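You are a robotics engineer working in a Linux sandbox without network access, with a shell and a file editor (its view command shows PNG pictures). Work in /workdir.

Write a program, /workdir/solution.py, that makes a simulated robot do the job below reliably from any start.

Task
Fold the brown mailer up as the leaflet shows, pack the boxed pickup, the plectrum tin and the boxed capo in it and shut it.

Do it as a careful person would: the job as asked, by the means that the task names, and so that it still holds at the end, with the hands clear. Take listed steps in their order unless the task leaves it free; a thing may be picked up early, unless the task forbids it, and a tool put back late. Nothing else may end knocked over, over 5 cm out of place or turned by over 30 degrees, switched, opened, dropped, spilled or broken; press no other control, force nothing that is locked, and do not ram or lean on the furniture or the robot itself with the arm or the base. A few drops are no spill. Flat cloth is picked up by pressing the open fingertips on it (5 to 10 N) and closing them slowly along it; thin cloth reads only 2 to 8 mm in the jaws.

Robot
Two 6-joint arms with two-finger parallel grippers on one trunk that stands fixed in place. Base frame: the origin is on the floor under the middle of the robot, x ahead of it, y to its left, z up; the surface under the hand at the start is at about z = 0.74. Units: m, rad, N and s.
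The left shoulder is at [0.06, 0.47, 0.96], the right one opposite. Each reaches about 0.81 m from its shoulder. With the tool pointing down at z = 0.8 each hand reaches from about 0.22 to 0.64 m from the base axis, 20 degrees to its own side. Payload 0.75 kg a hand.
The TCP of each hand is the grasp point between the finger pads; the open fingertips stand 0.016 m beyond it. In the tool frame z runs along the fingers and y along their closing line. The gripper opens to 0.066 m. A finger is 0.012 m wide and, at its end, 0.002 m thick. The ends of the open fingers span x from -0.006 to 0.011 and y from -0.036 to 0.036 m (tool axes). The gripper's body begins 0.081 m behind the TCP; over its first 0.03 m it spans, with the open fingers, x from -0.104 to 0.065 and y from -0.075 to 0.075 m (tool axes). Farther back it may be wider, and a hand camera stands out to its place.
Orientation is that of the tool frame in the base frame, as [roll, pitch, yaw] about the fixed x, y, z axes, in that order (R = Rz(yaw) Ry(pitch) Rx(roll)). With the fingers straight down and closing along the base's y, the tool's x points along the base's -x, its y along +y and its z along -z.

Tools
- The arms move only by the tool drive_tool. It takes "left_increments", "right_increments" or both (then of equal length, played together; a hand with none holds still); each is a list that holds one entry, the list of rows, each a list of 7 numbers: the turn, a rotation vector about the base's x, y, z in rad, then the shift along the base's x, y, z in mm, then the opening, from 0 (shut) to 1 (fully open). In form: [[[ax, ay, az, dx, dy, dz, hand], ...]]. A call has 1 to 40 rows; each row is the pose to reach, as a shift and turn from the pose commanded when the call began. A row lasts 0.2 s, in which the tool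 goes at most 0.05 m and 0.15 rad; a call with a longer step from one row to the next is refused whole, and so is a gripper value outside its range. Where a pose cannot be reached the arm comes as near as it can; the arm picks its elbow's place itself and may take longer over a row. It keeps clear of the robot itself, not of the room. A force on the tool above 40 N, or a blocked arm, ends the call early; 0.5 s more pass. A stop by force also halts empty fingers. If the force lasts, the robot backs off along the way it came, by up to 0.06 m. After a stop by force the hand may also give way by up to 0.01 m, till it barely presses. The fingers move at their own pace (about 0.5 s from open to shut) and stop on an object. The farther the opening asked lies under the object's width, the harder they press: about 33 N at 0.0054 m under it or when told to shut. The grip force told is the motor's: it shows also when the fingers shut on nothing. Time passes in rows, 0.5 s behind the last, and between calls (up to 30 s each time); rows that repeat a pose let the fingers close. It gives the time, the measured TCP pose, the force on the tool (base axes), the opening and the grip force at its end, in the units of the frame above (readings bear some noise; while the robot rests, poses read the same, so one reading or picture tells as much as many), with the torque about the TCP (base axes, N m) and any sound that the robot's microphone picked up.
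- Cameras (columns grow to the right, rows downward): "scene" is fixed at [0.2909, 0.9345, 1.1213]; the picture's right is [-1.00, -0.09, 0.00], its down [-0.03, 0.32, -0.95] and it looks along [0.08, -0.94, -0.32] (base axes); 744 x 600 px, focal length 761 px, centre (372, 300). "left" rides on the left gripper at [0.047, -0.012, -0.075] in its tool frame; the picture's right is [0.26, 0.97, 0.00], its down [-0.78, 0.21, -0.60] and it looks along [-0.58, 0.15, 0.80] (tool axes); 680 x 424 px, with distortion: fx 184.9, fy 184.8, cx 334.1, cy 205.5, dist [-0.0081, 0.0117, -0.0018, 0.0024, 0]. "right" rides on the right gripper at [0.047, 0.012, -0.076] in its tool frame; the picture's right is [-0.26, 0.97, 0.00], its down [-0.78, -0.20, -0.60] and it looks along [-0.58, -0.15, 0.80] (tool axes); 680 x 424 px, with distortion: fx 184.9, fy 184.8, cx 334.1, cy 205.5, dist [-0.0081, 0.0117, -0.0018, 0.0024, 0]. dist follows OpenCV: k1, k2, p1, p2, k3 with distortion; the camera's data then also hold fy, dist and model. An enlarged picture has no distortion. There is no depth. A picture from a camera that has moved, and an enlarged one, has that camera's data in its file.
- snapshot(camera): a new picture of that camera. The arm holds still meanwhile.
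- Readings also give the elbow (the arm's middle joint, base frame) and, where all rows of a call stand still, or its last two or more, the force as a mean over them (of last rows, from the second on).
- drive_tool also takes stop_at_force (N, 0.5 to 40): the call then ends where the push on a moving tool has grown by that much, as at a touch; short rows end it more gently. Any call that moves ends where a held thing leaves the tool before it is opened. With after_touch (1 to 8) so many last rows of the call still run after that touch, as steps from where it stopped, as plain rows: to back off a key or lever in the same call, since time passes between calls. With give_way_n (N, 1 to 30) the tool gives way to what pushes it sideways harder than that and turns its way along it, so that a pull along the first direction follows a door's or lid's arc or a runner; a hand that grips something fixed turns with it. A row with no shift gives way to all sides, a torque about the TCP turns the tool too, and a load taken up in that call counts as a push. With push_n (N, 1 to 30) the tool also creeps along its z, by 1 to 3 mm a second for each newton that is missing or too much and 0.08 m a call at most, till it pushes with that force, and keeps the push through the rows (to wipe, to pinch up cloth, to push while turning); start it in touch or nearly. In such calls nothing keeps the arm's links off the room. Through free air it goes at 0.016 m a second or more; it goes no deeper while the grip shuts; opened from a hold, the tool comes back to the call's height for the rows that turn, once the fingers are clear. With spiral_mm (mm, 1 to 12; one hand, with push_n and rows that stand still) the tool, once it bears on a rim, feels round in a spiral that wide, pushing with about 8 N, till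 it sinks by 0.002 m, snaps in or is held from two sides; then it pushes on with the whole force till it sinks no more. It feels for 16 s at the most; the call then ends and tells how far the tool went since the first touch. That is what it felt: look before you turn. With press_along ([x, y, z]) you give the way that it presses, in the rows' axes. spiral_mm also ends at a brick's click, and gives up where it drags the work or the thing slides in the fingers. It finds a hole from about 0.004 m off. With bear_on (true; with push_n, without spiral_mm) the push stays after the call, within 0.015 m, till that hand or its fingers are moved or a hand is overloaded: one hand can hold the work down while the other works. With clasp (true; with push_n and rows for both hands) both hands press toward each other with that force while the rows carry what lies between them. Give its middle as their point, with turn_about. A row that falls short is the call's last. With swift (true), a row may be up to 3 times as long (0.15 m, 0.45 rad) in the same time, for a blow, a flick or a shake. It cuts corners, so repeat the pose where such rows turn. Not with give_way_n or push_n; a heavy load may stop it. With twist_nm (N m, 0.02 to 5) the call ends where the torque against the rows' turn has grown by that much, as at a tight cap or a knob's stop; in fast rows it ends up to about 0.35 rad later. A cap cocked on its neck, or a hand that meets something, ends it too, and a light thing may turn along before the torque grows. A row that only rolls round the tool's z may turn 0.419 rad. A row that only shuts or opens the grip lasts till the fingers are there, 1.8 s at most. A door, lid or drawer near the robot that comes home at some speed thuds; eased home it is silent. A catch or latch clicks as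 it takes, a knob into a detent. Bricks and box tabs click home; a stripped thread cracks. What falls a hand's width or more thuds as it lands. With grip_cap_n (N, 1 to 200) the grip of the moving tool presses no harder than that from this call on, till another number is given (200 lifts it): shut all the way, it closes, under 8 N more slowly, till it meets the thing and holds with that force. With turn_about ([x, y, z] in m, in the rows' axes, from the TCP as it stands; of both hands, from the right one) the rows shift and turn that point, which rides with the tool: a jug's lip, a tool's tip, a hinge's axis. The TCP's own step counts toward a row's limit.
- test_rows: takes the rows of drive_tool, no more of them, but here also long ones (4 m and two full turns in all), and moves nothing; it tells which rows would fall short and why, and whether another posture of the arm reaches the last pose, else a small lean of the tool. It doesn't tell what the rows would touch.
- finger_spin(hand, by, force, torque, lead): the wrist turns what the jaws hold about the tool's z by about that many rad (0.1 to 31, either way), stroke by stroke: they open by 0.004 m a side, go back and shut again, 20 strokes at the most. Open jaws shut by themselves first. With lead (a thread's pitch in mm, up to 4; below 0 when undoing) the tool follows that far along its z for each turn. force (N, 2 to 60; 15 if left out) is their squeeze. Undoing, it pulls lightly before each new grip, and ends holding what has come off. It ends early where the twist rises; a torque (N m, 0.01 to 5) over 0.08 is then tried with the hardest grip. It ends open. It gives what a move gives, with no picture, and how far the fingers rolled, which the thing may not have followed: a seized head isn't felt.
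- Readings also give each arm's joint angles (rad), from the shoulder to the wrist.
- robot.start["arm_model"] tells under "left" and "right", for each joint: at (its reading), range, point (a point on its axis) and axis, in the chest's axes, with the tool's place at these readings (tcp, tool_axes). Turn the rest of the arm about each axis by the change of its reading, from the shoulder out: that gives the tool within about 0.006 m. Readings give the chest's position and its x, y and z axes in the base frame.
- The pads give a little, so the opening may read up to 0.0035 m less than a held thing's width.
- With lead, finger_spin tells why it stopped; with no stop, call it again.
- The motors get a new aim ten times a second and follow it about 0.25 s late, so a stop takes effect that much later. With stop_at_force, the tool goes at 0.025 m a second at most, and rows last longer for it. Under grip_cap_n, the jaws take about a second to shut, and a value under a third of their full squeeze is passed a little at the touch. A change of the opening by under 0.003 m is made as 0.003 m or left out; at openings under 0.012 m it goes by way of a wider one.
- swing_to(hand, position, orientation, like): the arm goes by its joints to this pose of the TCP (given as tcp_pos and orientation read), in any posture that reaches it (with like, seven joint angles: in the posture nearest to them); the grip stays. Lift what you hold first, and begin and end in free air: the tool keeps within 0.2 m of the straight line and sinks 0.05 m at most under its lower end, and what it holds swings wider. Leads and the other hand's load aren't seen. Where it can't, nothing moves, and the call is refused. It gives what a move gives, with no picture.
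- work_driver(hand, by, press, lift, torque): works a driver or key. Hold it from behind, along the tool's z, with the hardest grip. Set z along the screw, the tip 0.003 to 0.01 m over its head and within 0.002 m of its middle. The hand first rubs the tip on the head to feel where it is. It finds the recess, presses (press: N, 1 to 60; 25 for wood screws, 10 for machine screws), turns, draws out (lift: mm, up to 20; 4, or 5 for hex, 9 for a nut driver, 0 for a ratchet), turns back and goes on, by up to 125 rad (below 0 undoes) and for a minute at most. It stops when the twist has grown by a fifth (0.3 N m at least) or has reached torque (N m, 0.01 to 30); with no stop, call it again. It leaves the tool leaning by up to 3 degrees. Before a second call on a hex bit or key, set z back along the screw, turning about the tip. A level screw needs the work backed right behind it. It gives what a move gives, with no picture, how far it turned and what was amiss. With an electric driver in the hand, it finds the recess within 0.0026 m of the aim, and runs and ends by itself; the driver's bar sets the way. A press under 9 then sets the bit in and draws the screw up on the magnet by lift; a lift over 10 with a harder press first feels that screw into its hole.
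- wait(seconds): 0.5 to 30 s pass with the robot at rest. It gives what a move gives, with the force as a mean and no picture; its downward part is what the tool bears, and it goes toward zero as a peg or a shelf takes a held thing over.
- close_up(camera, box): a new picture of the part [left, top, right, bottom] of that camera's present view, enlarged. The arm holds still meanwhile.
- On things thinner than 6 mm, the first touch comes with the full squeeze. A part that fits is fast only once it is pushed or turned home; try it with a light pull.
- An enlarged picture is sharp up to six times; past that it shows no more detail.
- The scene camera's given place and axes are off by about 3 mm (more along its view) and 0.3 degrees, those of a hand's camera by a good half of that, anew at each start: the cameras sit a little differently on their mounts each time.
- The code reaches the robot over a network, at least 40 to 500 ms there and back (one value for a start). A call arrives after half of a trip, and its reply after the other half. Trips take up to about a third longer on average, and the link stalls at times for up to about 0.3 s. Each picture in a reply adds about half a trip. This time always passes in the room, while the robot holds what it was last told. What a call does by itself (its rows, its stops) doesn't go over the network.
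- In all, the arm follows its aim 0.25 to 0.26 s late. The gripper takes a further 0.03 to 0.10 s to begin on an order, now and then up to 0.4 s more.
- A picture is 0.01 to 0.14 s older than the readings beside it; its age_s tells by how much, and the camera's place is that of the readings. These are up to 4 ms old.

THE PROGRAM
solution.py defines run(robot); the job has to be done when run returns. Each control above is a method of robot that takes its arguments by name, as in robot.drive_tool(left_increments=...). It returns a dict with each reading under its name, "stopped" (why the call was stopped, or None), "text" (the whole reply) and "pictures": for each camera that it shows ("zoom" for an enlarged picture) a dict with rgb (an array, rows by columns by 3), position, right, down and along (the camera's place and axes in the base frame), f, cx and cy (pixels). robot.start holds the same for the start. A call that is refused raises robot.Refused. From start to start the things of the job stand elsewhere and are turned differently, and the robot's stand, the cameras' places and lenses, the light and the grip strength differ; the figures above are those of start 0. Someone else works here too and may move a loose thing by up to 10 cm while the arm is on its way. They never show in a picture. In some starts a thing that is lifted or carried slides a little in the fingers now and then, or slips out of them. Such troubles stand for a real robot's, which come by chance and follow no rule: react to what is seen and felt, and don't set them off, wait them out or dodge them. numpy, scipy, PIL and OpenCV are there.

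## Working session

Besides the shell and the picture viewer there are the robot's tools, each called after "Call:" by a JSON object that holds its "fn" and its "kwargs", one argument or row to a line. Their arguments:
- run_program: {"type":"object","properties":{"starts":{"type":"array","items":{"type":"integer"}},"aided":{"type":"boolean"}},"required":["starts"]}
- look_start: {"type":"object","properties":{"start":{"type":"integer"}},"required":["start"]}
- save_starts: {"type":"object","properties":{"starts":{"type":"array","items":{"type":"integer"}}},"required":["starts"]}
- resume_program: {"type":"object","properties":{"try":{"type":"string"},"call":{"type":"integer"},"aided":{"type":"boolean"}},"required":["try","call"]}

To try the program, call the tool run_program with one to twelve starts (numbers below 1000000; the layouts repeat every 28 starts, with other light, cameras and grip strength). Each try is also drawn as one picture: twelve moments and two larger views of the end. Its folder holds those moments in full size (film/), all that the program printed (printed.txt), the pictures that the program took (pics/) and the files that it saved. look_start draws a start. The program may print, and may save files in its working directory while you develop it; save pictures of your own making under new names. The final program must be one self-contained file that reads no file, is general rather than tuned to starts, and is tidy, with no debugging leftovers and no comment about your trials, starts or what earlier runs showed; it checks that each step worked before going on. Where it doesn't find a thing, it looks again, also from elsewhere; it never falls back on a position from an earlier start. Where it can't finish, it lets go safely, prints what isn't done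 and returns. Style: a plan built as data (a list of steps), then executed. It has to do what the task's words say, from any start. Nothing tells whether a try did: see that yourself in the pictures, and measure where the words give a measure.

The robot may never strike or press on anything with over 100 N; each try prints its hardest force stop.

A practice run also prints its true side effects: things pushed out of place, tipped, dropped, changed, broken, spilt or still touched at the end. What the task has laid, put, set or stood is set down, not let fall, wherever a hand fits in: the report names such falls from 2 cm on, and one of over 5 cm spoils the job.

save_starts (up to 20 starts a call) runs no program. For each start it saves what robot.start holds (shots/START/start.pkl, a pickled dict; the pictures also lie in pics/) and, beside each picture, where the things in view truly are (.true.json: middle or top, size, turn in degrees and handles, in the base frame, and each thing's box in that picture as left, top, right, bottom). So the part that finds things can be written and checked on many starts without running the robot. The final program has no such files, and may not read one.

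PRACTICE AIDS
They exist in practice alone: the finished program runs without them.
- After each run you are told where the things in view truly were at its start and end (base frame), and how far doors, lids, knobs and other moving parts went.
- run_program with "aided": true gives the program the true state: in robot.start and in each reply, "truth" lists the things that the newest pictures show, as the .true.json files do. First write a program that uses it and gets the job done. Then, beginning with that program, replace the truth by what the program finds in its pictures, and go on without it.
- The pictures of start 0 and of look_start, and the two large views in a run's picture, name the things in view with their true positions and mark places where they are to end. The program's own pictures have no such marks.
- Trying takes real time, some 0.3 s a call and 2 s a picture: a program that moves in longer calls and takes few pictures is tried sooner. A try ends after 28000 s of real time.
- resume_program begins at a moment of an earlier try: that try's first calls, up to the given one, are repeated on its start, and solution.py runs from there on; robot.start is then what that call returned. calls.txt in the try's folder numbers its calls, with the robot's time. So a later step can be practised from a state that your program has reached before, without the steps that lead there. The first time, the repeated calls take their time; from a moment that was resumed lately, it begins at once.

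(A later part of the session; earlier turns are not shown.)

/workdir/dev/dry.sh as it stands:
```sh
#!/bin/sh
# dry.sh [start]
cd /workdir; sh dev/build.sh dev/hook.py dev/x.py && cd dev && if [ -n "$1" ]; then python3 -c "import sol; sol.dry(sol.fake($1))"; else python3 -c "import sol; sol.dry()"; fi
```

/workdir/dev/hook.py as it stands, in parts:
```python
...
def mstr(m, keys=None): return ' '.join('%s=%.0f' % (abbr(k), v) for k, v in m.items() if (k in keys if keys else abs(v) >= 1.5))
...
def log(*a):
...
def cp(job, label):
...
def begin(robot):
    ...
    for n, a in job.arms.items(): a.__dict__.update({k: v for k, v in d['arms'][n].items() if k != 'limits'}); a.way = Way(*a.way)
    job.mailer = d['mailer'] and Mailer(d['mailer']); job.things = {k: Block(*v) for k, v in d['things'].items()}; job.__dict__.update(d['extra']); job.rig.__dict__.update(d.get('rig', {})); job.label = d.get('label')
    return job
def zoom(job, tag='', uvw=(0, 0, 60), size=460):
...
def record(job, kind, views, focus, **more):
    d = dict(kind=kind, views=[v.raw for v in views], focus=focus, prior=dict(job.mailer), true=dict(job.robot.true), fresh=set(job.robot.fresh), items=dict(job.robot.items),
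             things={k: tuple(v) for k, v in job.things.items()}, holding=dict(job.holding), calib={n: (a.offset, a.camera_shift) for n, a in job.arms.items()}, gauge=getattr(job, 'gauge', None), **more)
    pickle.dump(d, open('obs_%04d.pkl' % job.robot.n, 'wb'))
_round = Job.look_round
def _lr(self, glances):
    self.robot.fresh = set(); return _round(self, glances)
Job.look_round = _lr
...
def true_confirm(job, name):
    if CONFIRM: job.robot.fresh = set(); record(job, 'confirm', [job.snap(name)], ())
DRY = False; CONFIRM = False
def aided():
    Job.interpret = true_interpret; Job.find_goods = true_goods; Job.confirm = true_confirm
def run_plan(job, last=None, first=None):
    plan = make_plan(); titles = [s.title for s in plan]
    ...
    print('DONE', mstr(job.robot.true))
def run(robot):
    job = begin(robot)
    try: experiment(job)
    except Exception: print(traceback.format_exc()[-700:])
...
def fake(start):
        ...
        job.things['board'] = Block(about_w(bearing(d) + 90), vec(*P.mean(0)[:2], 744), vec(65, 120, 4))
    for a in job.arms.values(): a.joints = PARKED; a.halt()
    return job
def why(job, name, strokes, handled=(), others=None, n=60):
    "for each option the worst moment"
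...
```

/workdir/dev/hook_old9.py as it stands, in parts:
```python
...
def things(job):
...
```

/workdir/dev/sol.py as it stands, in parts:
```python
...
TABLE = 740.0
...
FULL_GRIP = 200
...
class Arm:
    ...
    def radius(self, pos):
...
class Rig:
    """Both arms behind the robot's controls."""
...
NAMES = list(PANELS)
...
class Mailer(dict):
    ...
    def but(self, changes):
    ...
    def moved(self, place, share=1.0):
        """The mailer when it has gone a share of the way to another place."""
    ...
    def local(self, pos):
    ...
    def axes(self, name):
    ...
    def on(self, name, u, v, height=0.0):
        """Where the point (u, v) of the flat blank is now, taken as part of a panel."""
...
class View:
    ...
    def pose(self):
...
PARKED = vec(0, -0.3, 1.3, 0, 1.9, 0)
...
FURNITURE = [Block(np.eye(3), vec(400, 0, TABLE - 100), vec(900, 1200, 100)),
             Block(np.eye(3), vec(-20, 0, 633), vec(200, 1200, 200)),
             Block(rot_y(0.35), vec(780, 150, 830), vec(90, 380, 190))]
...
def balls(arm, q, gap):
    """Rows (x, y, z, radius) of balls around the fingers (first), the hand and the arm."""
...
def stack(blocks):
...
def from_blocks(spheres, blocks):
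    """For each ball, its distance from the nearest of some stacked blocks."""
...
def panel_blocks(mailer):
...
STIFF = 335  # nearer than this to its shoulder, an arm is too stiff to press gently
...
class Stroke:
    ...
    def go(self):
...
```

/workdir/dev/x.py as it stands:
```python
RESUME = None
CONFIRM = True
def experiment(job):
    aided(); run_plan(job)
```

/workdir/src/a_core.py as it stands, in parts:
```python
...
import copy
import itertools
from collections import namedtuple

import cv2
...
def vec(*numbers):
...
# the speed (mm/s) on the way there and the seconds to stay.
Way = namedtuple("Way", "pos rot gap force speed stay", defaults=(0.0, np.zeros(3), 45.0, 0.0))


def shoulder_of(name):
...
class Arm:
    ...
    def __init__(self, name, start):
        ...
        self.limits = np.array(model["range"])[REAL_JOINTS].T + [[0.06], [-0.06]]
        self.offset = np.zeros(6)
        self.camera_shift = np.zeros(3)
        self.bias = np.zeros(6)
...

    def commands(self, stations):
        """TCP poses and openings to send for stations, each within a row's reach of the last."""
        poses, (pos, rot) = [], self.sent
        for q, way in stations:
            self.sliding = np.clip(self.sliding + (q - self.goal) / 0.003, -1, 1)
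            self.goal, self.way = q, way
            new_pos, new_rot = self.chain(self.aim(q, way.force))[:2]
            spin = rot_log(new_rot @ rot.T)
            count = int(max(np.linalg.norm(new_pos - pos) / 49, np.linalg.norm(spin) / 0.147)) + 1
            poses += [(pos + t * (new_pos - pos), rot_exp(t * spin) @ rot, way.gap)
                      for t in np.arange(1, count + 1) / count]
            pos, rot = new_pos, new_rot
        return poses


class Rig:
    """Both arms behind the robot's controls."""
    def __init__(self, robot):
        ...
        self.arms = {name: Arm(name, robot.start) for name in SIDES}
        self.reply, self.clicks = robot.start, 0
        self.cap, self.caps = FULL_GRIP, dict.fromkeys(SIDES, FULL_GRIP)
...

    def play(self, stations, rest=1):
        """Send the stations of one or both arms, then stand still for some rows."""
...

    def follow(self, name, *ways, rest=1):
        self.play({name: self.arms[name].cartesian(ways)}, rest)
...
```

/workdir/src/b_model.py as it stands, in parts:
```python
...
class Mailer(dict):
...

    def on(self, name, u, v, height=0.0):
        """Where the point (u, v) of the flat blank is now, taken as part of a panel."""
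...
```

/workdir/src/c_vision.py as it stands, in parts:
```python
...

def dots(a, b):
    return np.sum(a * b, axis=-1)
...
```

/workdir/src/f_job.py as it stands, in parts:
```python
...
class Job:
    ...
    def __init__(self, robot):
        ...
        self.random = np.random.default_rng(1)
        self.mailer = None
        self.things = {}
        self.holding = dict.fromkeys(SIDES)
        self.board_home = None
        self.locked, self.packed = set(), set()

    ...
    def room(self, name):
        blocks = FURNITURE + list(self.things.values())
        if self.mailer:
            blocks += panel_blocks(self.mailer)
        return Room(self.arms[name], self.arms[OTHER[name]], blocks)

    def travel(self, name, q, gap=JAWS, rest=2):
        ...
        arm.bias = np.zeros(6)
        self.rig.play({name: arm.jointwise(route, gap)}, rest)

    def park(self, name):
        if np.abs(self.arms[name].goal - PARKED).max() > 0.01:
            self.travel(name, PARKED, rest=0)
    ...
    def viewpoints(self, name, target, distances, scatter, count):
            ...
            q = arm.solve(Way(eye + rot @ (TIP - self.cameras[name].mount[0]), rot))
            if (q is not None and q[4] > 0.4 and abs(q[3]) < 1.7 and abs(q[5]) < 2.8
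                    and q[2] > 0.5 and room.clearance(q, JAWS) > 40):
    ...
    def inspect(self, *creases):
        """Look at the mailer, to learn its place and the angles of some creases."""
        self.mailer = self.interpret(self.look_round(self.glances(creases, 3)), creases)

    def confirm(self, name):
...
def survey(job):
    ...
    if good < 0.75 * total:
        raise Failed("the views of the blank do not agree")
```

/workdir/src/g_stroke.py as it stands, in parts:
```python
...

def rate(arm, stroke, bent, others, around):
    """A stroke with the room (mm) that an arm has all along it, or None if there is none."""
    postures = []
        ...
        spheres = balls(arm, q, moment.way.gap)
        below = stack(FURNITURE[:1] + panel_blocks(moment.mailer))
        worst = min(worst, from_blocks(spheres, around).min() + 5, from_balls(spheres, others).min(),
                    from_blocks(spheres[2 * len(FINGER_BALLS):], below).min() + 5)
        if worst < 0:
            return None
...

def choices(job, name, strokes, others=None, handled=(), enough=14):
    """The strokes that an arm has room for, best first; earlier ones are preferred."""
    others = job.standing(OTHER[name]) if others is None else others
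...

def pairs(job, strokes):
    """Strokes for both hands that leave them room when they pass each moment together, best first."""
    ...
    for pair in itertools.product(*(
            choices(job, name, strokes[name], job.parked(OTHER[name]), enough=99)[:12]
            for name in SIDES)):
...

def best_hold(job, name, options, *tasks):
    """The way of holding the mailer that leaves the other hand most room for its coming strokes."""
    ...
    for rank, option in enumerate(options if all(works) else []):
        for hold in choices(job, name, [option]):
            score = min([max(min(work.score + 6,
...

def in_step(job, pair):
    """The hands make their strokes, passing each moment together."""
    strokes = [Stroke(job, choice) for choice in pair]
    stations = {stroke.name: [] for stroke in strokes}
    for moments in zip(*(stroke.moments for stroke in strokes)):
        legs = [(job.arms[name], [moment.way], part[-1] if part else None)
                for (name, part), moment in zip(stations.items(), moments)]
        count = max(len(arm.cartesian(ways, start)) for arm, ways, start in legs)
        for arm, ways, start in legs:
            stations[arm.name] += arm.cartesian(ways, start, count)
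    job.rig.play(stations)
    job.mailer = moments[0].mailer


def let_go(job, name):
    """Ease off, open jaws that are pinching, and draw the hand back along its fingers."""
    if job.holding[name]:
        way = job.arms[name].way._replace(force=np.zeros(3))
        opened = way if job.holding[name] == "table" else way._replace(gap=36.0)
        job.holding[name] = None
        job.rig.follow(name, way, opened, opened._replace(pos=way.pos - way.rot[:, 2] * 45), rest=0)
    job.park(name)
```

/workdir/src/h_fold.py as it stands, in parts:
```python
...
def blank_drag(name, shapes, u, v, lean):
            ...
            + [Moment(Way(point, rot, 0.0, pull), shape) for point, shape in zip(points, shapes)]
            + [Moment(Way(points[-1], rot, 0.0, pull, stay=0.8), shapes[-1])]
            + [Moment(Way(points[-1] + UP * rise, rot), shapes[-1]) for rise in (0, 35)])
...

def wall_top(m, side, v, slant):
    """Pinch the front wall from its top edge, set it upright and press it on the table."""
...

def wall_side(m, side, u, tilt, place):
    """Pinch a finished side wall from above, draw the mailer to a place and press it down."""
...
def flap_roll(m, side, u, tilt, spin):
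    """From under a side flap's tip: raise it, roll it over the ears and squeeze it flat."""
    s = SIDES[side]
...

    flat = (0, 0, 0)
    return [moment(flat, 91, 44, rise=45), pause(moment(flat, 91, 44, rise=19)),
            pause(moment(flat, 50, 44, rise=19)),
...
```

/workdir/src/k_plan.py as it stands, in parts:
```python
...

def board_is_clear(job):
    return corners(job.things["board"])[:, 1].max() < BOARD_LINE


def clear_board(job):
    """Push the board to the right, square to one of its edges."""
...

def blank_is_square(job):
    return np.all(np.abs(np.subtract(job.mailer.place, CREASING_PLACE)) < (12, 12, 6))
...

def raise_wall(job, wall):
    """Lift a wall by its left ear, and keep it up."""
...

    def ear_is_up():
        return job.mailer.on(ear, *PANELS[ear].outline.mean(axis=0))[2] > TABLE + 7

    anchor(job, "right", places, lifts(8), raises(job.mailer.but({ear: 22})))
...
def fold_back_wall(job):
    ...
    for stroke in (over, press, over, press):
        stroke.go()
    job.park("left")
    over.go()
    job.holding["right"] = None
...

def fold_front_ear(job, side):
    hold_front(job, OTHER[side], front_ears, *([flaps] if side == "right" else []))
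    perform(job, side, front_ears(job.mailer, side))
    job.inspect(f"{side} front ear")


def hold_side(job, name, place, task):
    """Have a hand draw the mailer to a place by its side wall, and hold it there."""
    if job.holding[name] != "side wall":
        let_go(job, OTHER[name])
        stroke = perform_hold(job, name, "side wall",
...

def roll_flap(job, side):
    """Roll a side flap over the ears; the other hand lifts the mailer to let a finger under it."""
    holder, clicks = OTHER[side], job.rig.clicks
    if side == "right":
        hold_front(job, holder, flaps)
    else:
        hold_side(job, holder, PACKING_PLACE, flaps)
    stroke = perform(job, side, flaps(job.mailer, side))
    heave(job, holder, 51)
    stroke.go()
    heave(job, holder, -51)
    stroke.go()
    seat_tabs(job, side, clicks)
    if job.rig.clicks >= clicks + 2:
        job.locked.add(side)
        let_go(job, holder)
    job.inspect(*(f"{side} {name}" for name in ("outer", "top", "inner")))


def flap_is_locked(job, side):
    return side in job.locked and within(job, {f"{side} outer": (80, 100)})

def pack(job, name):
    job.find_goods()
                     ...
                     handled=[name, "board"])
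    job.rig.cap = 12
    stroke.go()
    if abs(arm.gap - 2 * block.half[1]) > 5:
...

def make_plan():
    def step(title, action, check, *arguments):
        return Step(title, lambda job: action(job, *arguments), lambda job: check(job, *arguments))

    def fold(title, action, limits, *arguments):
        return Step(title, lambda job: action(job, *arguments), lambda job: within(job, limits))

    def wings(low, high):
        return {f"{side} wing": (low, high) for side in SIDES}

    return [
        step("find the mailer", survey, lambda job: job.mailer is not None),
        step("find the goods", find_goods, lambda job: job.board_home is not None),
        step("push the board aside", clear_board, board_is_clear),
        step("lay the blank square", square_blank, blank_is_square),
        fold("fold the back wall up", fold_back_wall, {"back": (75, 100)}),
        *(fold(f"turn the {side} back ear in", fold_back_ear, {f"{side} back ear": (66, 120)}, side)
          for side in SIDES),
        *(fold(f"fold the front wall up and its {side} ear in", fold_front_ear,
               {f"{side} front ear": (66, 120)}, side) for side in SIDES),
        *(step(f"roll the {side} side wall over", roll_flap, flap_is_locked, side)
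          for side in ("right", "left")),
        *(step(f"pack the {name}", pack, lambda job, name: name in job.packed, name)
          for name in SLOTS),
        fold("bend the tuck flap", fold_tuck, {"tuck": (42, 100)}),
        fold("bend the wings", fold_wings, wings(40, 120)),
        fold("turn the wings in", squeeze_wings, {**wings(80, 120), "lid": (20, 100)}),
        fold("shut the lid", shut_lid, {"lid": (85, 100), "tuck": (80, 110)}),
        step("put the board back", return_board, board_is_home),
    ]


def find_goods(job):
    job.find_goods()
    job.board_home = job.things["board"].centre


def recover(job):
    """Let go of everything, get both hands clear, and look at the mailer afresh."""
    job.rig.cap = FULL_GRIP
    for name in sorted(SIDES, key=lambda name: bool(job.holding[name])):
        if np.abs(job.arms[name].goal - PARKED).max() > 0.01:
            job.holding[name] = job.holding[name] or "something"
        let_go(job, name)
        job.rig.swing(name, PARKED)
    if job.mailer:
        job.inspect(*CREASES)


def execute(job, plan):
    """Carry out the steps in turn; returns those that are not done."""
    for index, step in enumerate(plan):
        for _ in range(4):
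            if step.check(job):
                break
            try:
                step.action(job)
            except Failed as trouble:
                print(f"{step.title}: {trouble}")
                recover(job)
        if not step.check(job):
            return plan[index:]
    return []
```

```bash
cd /workdir
python3 - <<'E'
def sub(f,a,b,n=1):
    s=open(f).read(); assert s.count(a)>=1,(f,a); open(f,'w').write(s.replace(a,b) if n==0 else s.replace(a,b,n))
def between(f,a,b,new):
    s=open(f).read(); i=s.index(a); j=s.index(b,i) if b else len(s); open(f,'w').write(s[:i]+new+s[j:])
open('/workdir/dev/ed.py','w').write('''def sub(f,a,b,n=1):
    f='/workdir/'+f; s=open(f).read(); assert s.count(a)>=1,(f,a); open(f,'w').write(s.replace(a,b) if n==0 else s.replace(a,b,n))
def between(f,a,b,new):
    f='/workdir/'+f; s=open(f).read(); i=s.index(a); j=s.index(b,i) if b else len(s); open(f,'w').write(s[:i]+new+s[j:])
''')
f='src/a_core.py'
sub(f,"import itertools\nfrom collections import namedtuple","import itertools\nimport re\nfrom collections import Counter, namedtuple")
sub(f,"        self.offset = np.zeros(6)\n","        self.limits[1, 2] = 2.5  # bent further, the elbow brings the hand too near the robot\n        self.offset = np.zeros(6)\n")
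between(f,"    def commands(self, stations):","class Rig:",'''    def commands(self, stations):
        """Poses to send for stations, each within a row's reach of the last."""
        poses, (pos, rot) = [], self.sent
        for index, (q, way) in enumerate(stations):
            self.sliding = np.clip(self.sliding + (q - self.goal) / 0.003, -1, 1)
            self.goal, self.way = q, way
            new_pos, new_rot = self.chain(self.aim(q, way.force))[:2]
            spin = rot_log(new_rot @ rot.T)
            count = int(max(np.linalg.norm(new_pos - pos) / 49, np.linalg.norm(spin) / 0.147)) + 1
            poses += [Pose(pos + t * (new_pos - pos), rot_exp(t * spin) @ rot, way.gap, index)
                      for t in np.arange(1, count + 1) / count]
            pos, rot = new_pos, new_rot
        return poses


''')
sub(f,'''defaults=(0.0, np.zeros(3), 45.0, 0.0))
''','''defaults=(0.0, np.zeros(3), 45.0, 0.0))
Pose = namedtuple("Pose", "pos rot gap station")
''')
between(f,"    def play(self, stations, rest=1):","    def follow(",'''    def send(self, poses):
        """One call with as many poses for each of its hands; returns the row that it stopped in."""
        arguments = {}
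        for name, part in poses.items():
            pos, rot = self.arms[name].sent
            if self.caps[name] != self.cap:
                arguments["grip_cap_n"] = self.caps[name] = self.cap
            arguments[name + "_increments"] = [[
                [*rot_log(pose.rot @ rot.T).tolist(), *(pose.pos - pos).tolist(),
                 float(np.clip(pose.gap / JAWS, 0, 1))] for pose in part]]
            self.arms[name].sent = part[-1][:2]
        self.take(self.robot.drive_tool(**arguments))
        stopped = self.reply["stopped"]
        if stopped:
            for name in poses:
                self.arms[name].halt()
            if self.laden or "left the tool" not in stopped:
                raise Failed(stopped)
            return int(re.search(r"\\d+|$", stopped)[0] or 1)
        return None

    def play(self, stations, rest=1):
        """Send the stations of one or both arms, then stand still for some rows.

        Where card merely slides out of the jaws, the move is taken up again.
        """
        poses = {name: self.arms[name].commands(part) for name, part in stations.items()}
        total = max(map(len, poses.values())) + rest
        poses = {name: part + part[-1:] * (total - len(part)) for name, part in poses.items()}
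        for first in range(0, total, 40):
            row = self.send({name: part[first:first + 40] for name, part in poses.items()})
            if row is not None:
                return self.play({name: stations[name][part[min(first + row, total - 1)].station:]
                                  for name, part in poses.items()}, rest)
        for name in poses:
            if np.abs(self.arms[name].goal - self.arms[name].joints).max() > 0.35:
                self.swing(name, self.arms[name].joints)
                raise Failed(f"the {name} arm did not get where it was sent")

''')
sub(f,"self.reply, self.clicks = robot.start, 0","self.reply, self.clicks, self.laden = robot.start, 0, False")
f='src/f_job.py'
sub(f,'''        if self.mailer:
            blocks += panel_blocks(self.mailer)
''','''        for error in (0, -16, 16)[:3 if self.doubtful else 1] if self.mailer else ():
            blocks += panel_blocks(self.mailer.but(
                {crease: self.mailer[crease] + error for crease in self.doubtful}))
''')
sub(f,"        self.mailer = None\n","        self.mailer, self.doubtful = None, ()\n")
sub(f,'''        self.rig.play({name: arm.jointwise(route, gap)}, rest)
''','''        self.rig.play({name: arm.jointwise(route, gap)}, rest)
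        if np.abs(arm.goal - arm.joints).max() > 0.1:
            self.rig.swing(name, q)
''')
sub(f,'''        self.mailer = self.interpret(self.look_round(self.glances(creases, 3)), creases)
''','''        self.doubtful = creases
        self.mailer = self.interpret(self.look_round(self.glances(creases, 2)), creases)
        self.doubtful = ()
''')
sub(f,"abs(q[5]) < 2.8","abs(q[5]) < 2.2")
f='src/g_stroke.py'
sub(f,"def rate(arm, stroke, bent, others, around):","def rate(arm, stroke, bent, others, around, spared):")
sub(f,'''        below = stack(FURNITURE[:1] + panel_blocks(moment.mailer))
''','''        panels = panel_blocks(moment.mailer)
        below = stack(FURNITURE[:1] + panels)
''')
sub(f,'''below).min() + 5)
''','''below).min() + 5,
                    *(from_blocks(spheres, stack([panels[NAMES.index(name)]])).min() - 6
                      for name in spared))
''')
sub(f,'''def choices(job, name, strokes, others=None, handled=(), enough=14):
    """The strokes that an arm has room for, best first; earlier ones are preferred."""''','''def choices(job, name, strokes, others=None, handled=(), spared=(), enough=14):
    """The strokes that an arm has room for, best first; earlier ones are preferred.

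    It may come near the things that it handles; even its fingers keep off the spared panels.
    """''')
sub(f,"bent, others, around)\n            if choice","bent, others, around, spared)\n            if choice")
sub(f,"def pairs(job, strokes):","def pairs(job, strokes, spared=()):")
sub(f,"job.parked(OTHER[name]), enough=99)[:12]","job.parked(OTHER[name]), (), spared, 99)[:12]")
sub(f,"def best_hold(job, name, options, *tasks):","def best_hold(job, name, options, tasks, spared):")
sub(f,"for hold in choices(job, name, [option]):","for hold in choices(job, name, [option], spared=spared):")
between(f,"def in_step(job, pair):",None,'''def in_step(job, pair):
    """The hands make their strokes, passing each moment together; at a pause they catch up."""
    strokes = [Stroke(job, choice) for choice in pair]
    while strokes[0].moments:
        stations = {stroke.name: [] for stroke in strokes}
        for moments in zip(*[stroke.phase() for stroke in strokes]):
            legs = [(job.arms[name], [moment.way], part[-1] if part else None)
                    for (name, part), moment in zip(stations.items(), moments)]
            count = max(len(arm.cartesian(ways, start)) for arm, ways, start in legs)
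            for arm, ways, start in legs:
                stations[arm.name] += arm.cartesian(ways, start, count)
        job.rig.play(stations)
        job.mailer = moments[0].mailer
        if moments[0].pause:
            catch_up(job, *SIDES)


def catch_up(job, *names):
    """Aim beyond the goal by as much as the soft arms have fallen short of it along the table."""
    arms = [job.arms[name] for name in names]
    goals = [arm.way.pos for arm in arms]
    for _ in range(3):
        lags = [(goal - arm.tip()[0]) * vec(1, 1, 0) for arm, goal in zip(arms, goals)]
        if np.linalg.norm(lags, axis=1).max() > 4:
            job.rig.play({arm.name: arm.cartesian([arm.way._replace(pos=arm.way.pos + lag)], least=5)
                          for arm, lag in zip(arms, lags)}, rest=2)


def let_go(job, name):
    """Ease off, open jaws that are pinching, and draw the hand back along its fingers."""
    if job.holding[name]:
        arm = job.arms[name]
        way = arm.way._replace(force=np.zeros(3))
        opened = way if job.holding[name] == "table" else way._replace(gap=max(way.gap, 36.0))
        job.holding[name] = None
        for back in (-way.rot[:, 2] * 45, UP * 45, UP * 0):
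            with suppress(Failed):
                job.rig.follow(name, way, opened, opened._replace(pos=way.pos + back), rest=0)
                break
    job.park(name)
''')
sub('src/a_core.py',"from collections import Counter, namedtuple\n","from collections import Counter, namedtuple\nfrom contextlib import suppress\n")
f='src/h_fold.py'
sub(f,"+ [Moment(Way(points[-1], rot, 0.0, pull, stay=0.8), shapes[-1])]","+ [Moment(Way(points[-1], rot, 0.0, pull, stay=0.8), shapes[-1], True)]")
between(f,"def wall_top(","def wall_side(",'''def wall_top(m, side, v, slant, place):
    """Pinch the front wall from its top edge, set it upright at a place and press it down."""
    def moment(share, gap=0.0, back=0.0, press=0.0):
        shape = m.moved(place, share).but({"front": m["front"] + share * (90 - m["front"])})
        return grip(shape, "front", -100, v * SIDES[side], SIDES[side] * (180 - slant), gap,
                    -UP * press, back)

    return [moment(0, 40, 62), moment(0, 40), pause(moment(0)), moment(0.5), moment(1),
            moment(1, press=8)]


''')
between(f,"    flat = (0, 0, 0)\n",None,'''    def outside(angle, spare=0.0, back=0.0, load=0.0):
        shape = m.but({outer: angle})
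        rot = about_v(-tilt) @ attitude(90 * s, 105 - angle, 90)
        tip = m.local(shape.on(outer, u, s * 148, -2.5 - spare)) - rot[:, 2] * back
        return at(shape, tip, rot, JAWS, s, shape.axes(outer)[:, 2] @ m.rot * load)

    if half_rolled(m, side):
        start = np.clip(m[outer], 48, 85)
        raising = ([outside(start, 8, 50), outside(start, 8)]
                   + [outside(angle, load=1.5) for angle in np.linspace(start, 88, 4)])
    else:
        raising = [moment((0, 0, 0), 91, 44, rise=45), pause(moment((0, 0, 0), 91, 44, rise=19)),
                   pause(moment((0, 0, 0), 50, 44, rise=19)), moment((16, 3, 3), 48, 44, load=0.8),
                   *(moment((angle, 6, 6), 48, lean, load=1)
                     for angle, lean in ((30, 44), (45, 40), (60, 36), (75, 31), (90, 26))),
                   moment((91, 25, 13), 46, 12, 30, 2.5), moment((91, 50, 13), 44, 4, 66, 2.8),
                   moment((91, 77, 13), 43, 0, 66, 3)]
    return raising + [stay(moment((91, 90, 30), 42, 0, 66, 2.5))] + slowly(
        [moment((91, 90, 52), 41, 0, 44, 2), moment((91, 90, 68), 39, 0, 30, 1), astride(41, 4),
         stay(astride(42, 6), 0.4)])


def half_rolled(m, side):
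    return m[side + " top"] + m[side + " inner"] > 55
''')
sub(f,'"""From under a side flap\'s tip: raise it, roll it over the ears and squeeze it flat."""','''"""Raise a side flap, roll it over the ears and squeeze it flat.

    One finger takes a flat flap from under its tip; the other takes one that is half rolled.
    """''')
E
grep -n "best_hold\|perform_hold\|wall_top" src/k_plan.py
```

```text
78:    perform_hold(job, name, "table", anchors(job.mailer, name, places, 15, shapes), tasks)
82:def perform_hold(job, name, what, options, tasks):
83:    stroke = Stroke(job, best_hold(job, name, options, *tasks)).go()
166:    stroke = perform_hold(job, name, "front wall",
167:                          [wall_top(job.mailer, name, v, slant)
185:        stroke = perform_hold(job, name, "side wall",
293:    perform_hold(job, "right", "table", [back_stop(job.mailer, "right", lean, azimuth)
```

```bash
cd /workdir/dev; python3 - <<'E'
from ed import *
f='src/k_plan.py'
between(f,"def board_is_clear","def clear_board",'''def board_is_clear(job):
    return job.packed == set(SLOTS) or corners(job.things["board"])[:, 1].max() < BOARD_LINE


''')
between(f,"def blank_is_square","def raise_wall",'''def working_place(job):
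    """Where the unfinished mailer should lie, and how far off that it may be."""
    if job.mailer["back"] < 70:
        return CREASING_PLACE, (14, 14, 6)
    return FOLDING_PLACE, (25, 20, 8)


def blank_is_square(job):
    place, slack = working_place(job)
    return bool(job.locked) or np.all(np.abs(np.subtract(job.mailer.place, place)) < slack)


def square_blank(job):
    """Press on the blank with both hands, and slide it as far as they can to its place."""
    m = job.mailer
    for name in SIDES:
        let_go(job, name)
    places = {"right": [(0, -135), (0, -205), (0, -55), (190, -115)],
              "left": [(0, 135), (0, 55), (0, 205), (190, 40), (0, 0)]}
    for reach in (1, 0.6, 0.3):
        shapes = [m.moved(working_place(job)[0], share) for share in np.linspace(0, reach, 5)]
        strokes = {name: [
            blank_drag(name, shapes, u, v, lean) for u, v in places[name] for lean in (20, 8, 32, 45)
            if panel_at(u, v) not in m.raised()
            and min(job.arms[name].radius(shape.point(u, v, 0)) for shape in shapes) > STIFF]
            for name in SIDES}
        for pair in pairs(job, strokes, m.raised()):
            in_step(job, pair)
            return job.inspect()
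    raise Failed("the blank is out of reach")


def anchor(job, name, places, *tasks):
    """Press the mailer on the table while the other hand works on it."""
    for hand in SIDES:
        let_go(job, hand)
    shapes = [moment.mailer for strokes in tasks for moment in strokes[0][::-3]]
    perform_hold(job, name, "table", anchors(job.mailer, name, places, 15, shapes), tasks)
    job.arms[name].sliding *= 0.3


def perform_hold(job, name, what, options, tasks, spared=()):
    stroke = Stroke(job, best_hold(job, name, options, tasks, spared)).go()
    job.holding[name] = what
    return stroke


''')
between(f,"    stroke = perform_hold(job, name, \"front wall\",","def fold_front_ear",'''    stroke = perform_hold(job, name, "front wall",
                          [wall_top(job.mailer, name, v, slant, FOLDING_PLACE)
                           for slant in (25, 35, 45, 15) for v in (15, 30, 0, 50, 65)],
                          [task(job.mailer.moved(FOLDING_PLACE), OTHER[name]) for task in tasks],
                          [name + " front ear"])
    let_go(job, OTHER[name])
    stroke.go()
    job.inspect("front", "left front ear", "right front ear")


''')
between(f,"def fold_front_ear","def hold_side",'''def fold_front_ear(job, side):
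    if OTHER[side] in job.locked:
        hold_side(job, OTHER[side], PACKING_PLACE, front_ears)
    else:
        hold_front(job, OTHER[side], front_ears, *([flaps] if side == "right" else []))
    perform(job, side, front_ears(job.mailer, side))
    job.inspect(f"{side} front ear")


''')
between(f,"def roll_flap","def pack(",'''def roll_flap(job, side):
    """Roll a side flap over the ears; the other hand lifts the mailer to let a finger under it."""
    holder, clicks = OTHER[side], job.rig.clicks
    if holder in job.locked:
        hold_side(job, holder, PACKING_PLACE, flaps)
    else:
        hold_front(job, holder, flaps)
    flat = not half_rolled(job.mailer, side)
    stroke = perform(job, side, flaps(job.mailer, side))
    for rise in (51, -51) if flat else ():
        heave(job, holder, rise)
        stroke.go()
    seat_tabs(job, side, clicks)
    if job.rig.clicks >= clicks + 2:
        job.locked.add(side)
        let_go(job, holder)
    job.inspect(*(f"{side} {name}" for name in ("outer", "top", "inner")))


''')
sub(f,'''    job.rig.cap = 12
''','''    job.rig.cap, job.rig.laden = 12, True
''')
sub(f,'''    stroke.go()
    job.rig.cap = FULL_GRIP
    job.packed.add(name)''','''    stroke.go()
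    job.rig.cap, job.rig.laden = FULL_GRIP, False
    job.packed.add(name)''')
between(f,"def make_plan","def find_goods",'''def make_plan():
    def step(title, action, check, *arguments):
        return Step(title, lambda job: action(job, *arguments), lambda job: check(job, *arguments))

    def fold(title, action, limits, unless, *arguments):
        """A step that is done when creases are within limits, or when they no longer matter."""
        return Step(title, lambda job: action(job, *arguments),
                    lambda job: unless(job, *arguments) or within(job, limits))

    def wings(low, high):
        return {f"{side} wing": (low, high) for side in SIDES}

    def locked(job, side="right"):
        return side in job.locked

    def shut(job):
        return within(job, {"lid": (78, 100)})

    return [
        step("find the mailer", survey, lambda job: job.calibrated),
        step("find the goods", find_goods, lambda job: job.board_home is not None),
        step("push the board aside", clear_board, board_is_clear),
        step("lay the blank square", square_blank, blank_is_square),
        fold("fold the back wall up", fold_back_wall, {"back": (75, 110)}, locked),
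        *(fold(f"turn the {side} back ear in", fold_back_ear, {f"{side} back ear": (66, 120)},
               locked, side) for side in SIDES),
        *(fold(f"fold the front wall up and its {side} ear in", fold_front_ear,
               {f"{side} front ear": (66, 120)}, locked, side) for side in SIDES),
        *(step(f"roll the {side} side wall over", roll_flap, locked, side)
          for side in ("right", "left")),
        *(step(f"pack the {name}", pack, lambda job, name: name in job.packed, name)
          for name in SLOTS),
        fold("bend the tuck flap", fold_tuck, {"tuck": (42, 110)}, shut),
        fold("bend the wings", fold_wings, wings(40, 120), shut),
        fold("turn the wings in", squeeze_wings, {**wings(80, 120), "lid": (20, 100)}, shut),
        fold("shut the lid", shut_lid, {"lid": (85, 100), "tuck": (80, 110)}, lambda job: False),
        step("put the board back", return_board, board_is_home),
    ]


''')
between(f,"def recover",None,'''def recover(job):
    """Let go of everything, get both hands clear, and look at the mailer afresh."""
    job.rig.cap, job.rig.laden, job.doubtful = FULL_GRIP, False, CREASES
    for name in sorted(SIDES, key=lambda name: bool(job.holding[name])):
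        if np.abs(job.arms[name].goal - PARKED).max() > 0.01:
            job.holding[name] = job.holding[name] or "something"
        with suppress(Failed):
            let_go(job, name)
        job.rig.swing(name, PARKED)
    if job.calibrated:
        job.inspect(*CREASES)


def execute(job, plan):
    """Always carry out the first step that is not done, till none is left or one keeps failing."""
    tries, upset = Counter(), False
    while True:
        step = next((step for step in plan if not step.check(job)), None)
        if step is None or tries[step] == 5:
            return step
        try:
            if upset:
                upset = False
                recover(job)
            else:
                tries[step] += 1
                step.action(job)
        except (Failed, job.robot.Refused) as trouble:
            print(f"{step.title}: {trouble}")
            tries[None] += 1
            upset = tries[None] < 12
''')
sub('src/f_job.py',"        self.board_home = None\n","        self.calibrated, self.board_home = False, None\n")
sub('src/f_job.py','''        raise Failed("the views of the blank do not agree")''','''        raise Failed("the views of the blank do not agree")
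    job.calibrated = True''')
sub('src/b_model.py','''    def on(self, name, u, v''','''    def raised(self):
        """The panels that do not lie on the table."""
        return [name for name in CREASES
                if self.on(name, *PANELS[name].outline.mean(axis=0))[2] > TABLE + 9]

    def on(self, name, u, v''')
sub('src/c_vision.py','''def dots(a, b):''','''def panel_at(u, v):
    return NAMES[CHART[tuple(np.int32(CHART_ORIGIN + (u, v)))]]


def dots(a, b):''')
sub(f,'''    def ear_is_up():
        return job.mailer.on(ear, *PANELS[ear].outline.mean(axis=0))[2] > TABLE + 7
''','''    def ear_is_up():
        return job.mailer.on(ear, *PANELS[ear].outline.mean(axis=0))[2] > TABLE + 7
''')
h='dev/hook.py'
between(h,"def run_plan","def run(robot)",'''class Enough(Exception): pass
def run_plan(job, last=None, limit=3, skip=()):
    plan = make_plan(); titles = [s.title for s in plan]; n = Counter()
    def wrapped(step):
        def action(job):
            n[step.title] += 1
            if n[step.title] > limit: raise Enough('gave up: ' + step.title)
            cp(job, 'before ' + step.title + ' x%d' % n[step.title]); step.action(job)
        return step._replace(action=action)
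    try: left = execute(job, [wrapped(s) for s in plan[:titles.index(last) + 1 if last else None] if s.title not in skip]); left = left and 'gave up: ' + left.title
    except Enough as e: left = e
    cp(job, 'end'); print('*', left or 'DONE', {k: v for k, v in n.items() if v > 1}, mstr(job.robot.true))
_play = Rig.play
def _pl(self, stations, rest=1):
    try: _play(self, stations, rest)
    finally:
        if WATCH and not DRY: watch(JOB, list(stations))
Rig.play = _pl
def watch(job, names):
    r = job.rig.reply; m = job.mailer
    log('     .', job.robot.n, *('%s tip %s want %s gap %.1f/%.0f F %s' % (n[0], m.local(job.arms[n].tip()[0]).round().astype(int), m.local(job.arms[n].way.pos).round().astype(int), job.arms[n].gap, job.arms[n].way.gap, np.round(r[n + '_contact_force']).astype(int)) for n in names))
    if WATCH is not True:
        job.robot.fresh = set(); job.robot.snapshot(camera='scene'); log('        T', mstr({k: v for k, v in job.robot.true.items() if k in job.robot.fresh}, WATCH + ['x', 'y', 'yaw']))
def watched(name, keys=True):
    f = globals()[name]
    def g(job, *a):
        global WATCH
        old = WATCH; WATCH = keys(*a) if callable(keys) else keys
        try:
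            if WATCH and not DRY: watch(job, [n for n in SIDES if np.abs(job.arms[n].goal - PARKED).max() > .01])
            return f(job, *a)
        finally: WATCH = old
    globals()[name] = g
WATCH = None
def scene_raw(job):
    p = job.robot.snapshot(camera='scene')['pictures']['scene']
    return dict(hidden=np.concatenate([balls(a, a.joints, a.gap) for a in job.arms.values()]), picture={k: (cv2.imencode('.png', x)[1] if k == 'rgb' else x) for k, x in p.items() if k != 'truth'})
''')
sub(h,"    job = begin(robot)\n    try: experiment","    global JOB\n    job = JOB = begin(robot)\n    try: experiment")
sub(h,"    self.robot.fresh = set(); return _round(self, glances)","    self.robot.fresh = set(); self.robot.scenes = []\n    if not DRY: self.robot.scenes = [scene_raw(self)]\n    return _round(self, glances)")
sub(h,"gauge=getattr(job, 'gauge', None), **more)","gauge=getattr(job, 'gauge', None), scenes=job.robot.scenes, **more)")
sub(h,"    if CONFIRM: job.robot.fresh = set(); record(","    if CONFIRM: job.robot.fresh = set(); job.robot.scenes = [scene_raw(job)]; record(")
sub(h,"    for a in job.arms.values(): a.joints = PARKED; a.halt()\n","    for a in job.arms.values(): a.joints = PARKED; a.halt()\n    job.calibrated = True\n")
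sub(h,"job.label = d.get('label')\n","job.label = d.get('label'); job.calibrated = True\n")
open('x.py','w').write('''RESUME = None
CONFIRM = True
def experiment(job):
    aided(); watched('seat_tabs', lambda side, c: [side + ' ' + k for k in ('outer', 'top', 'inner')] + ['front', 'back']); watched('catch_up'); run_plan(job)
''')
E
cd ..; sh dev/dry.sh 19 | cut -c1-110 | head -70
```

```text
== before find the goods x1 t=0
== before push the board aside x1 t=0
    0 right 15 at [-106. -284.    4.] lean 0 az 0 close 141 q345 [ 0.   1.2 -0.6]
== before lay the blank square x1 t=13
    0 left 15 at [ 0. 55.  2.] lean 8 az 107 close 17 q345 [-0.   0.6  0.1]
    0 right 4 at [  -0. -205.    3.] lean 20 az -158 close 112 q345 [ 0.   0.9 -0.1]
== before fold the back wall up x1 t=79
    0 right 15 at [40.  0.  5.] lean 30 az -142 close -52 q345 [-0.4  0.7 -2.4]
    0 left 14 at [ 82. 128.   4.] lean 12 az 31 close 90 q345 [-0.2  1.  -0.4]
    0 left 15 at [106. 109.  20.] lean 50 az 57 close 90 q345 [-0.8  1.3  0.4]
    0 right 9 at [  87. -118.  148.] lean 70 az -86 close 180 q345 [-1.5 -1.   1. ]
    0 left 15 at [-3. 15. 27.] lean 15 az 90 close -0 q345 [-0.3  0.8  1. ]
== before turn the left back ear in x1 t=332
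    0 right 15 at [-25. -20.   5.] lean 30 az -120 close 150 q345 [ 0.   0.5 -0. ]
    0 left 10 at [ 95. 127.  16.] lean 56 az 85 close -5 q345 [-1.1  1.2  2.3]
== before turn the right back ear in x1 t=428
    0 left 12 at [-25.  20.   5.] lean 30 az 107 close 17 q345 [-0.9  0.3  1.4]
    0 right 6 at [  95. -127.   16.] lean 56 az -85 close -175 q345 [ 1.2  1.  -2. ]
== before fold the front wall up and its left ear in x1 t=519
fold the front wall up and its left ear in: no room for the right hand to hold the mailer
== before fold the front wall up and its left ear in x2 t=541
fold the front wall up and its left ear in: no room for the right hand to hold the mailer
== before fold the front wall up and its left ear in x3 t=566
fold the front wall up and its left ear in: no room for the right hand to hold the mailer
fold the front wall up and its left ear in: gave up: fold the front wall up and its left ear in
fold the front wall up and its left ear in: gave up: fold the front wall up and its left ear in
== end t=610
* gave up: fold the front wall up and its left ear in {'fold the front wall up and its left ear in': 5} x=404 
cpu 8 s, robot 610 s
```

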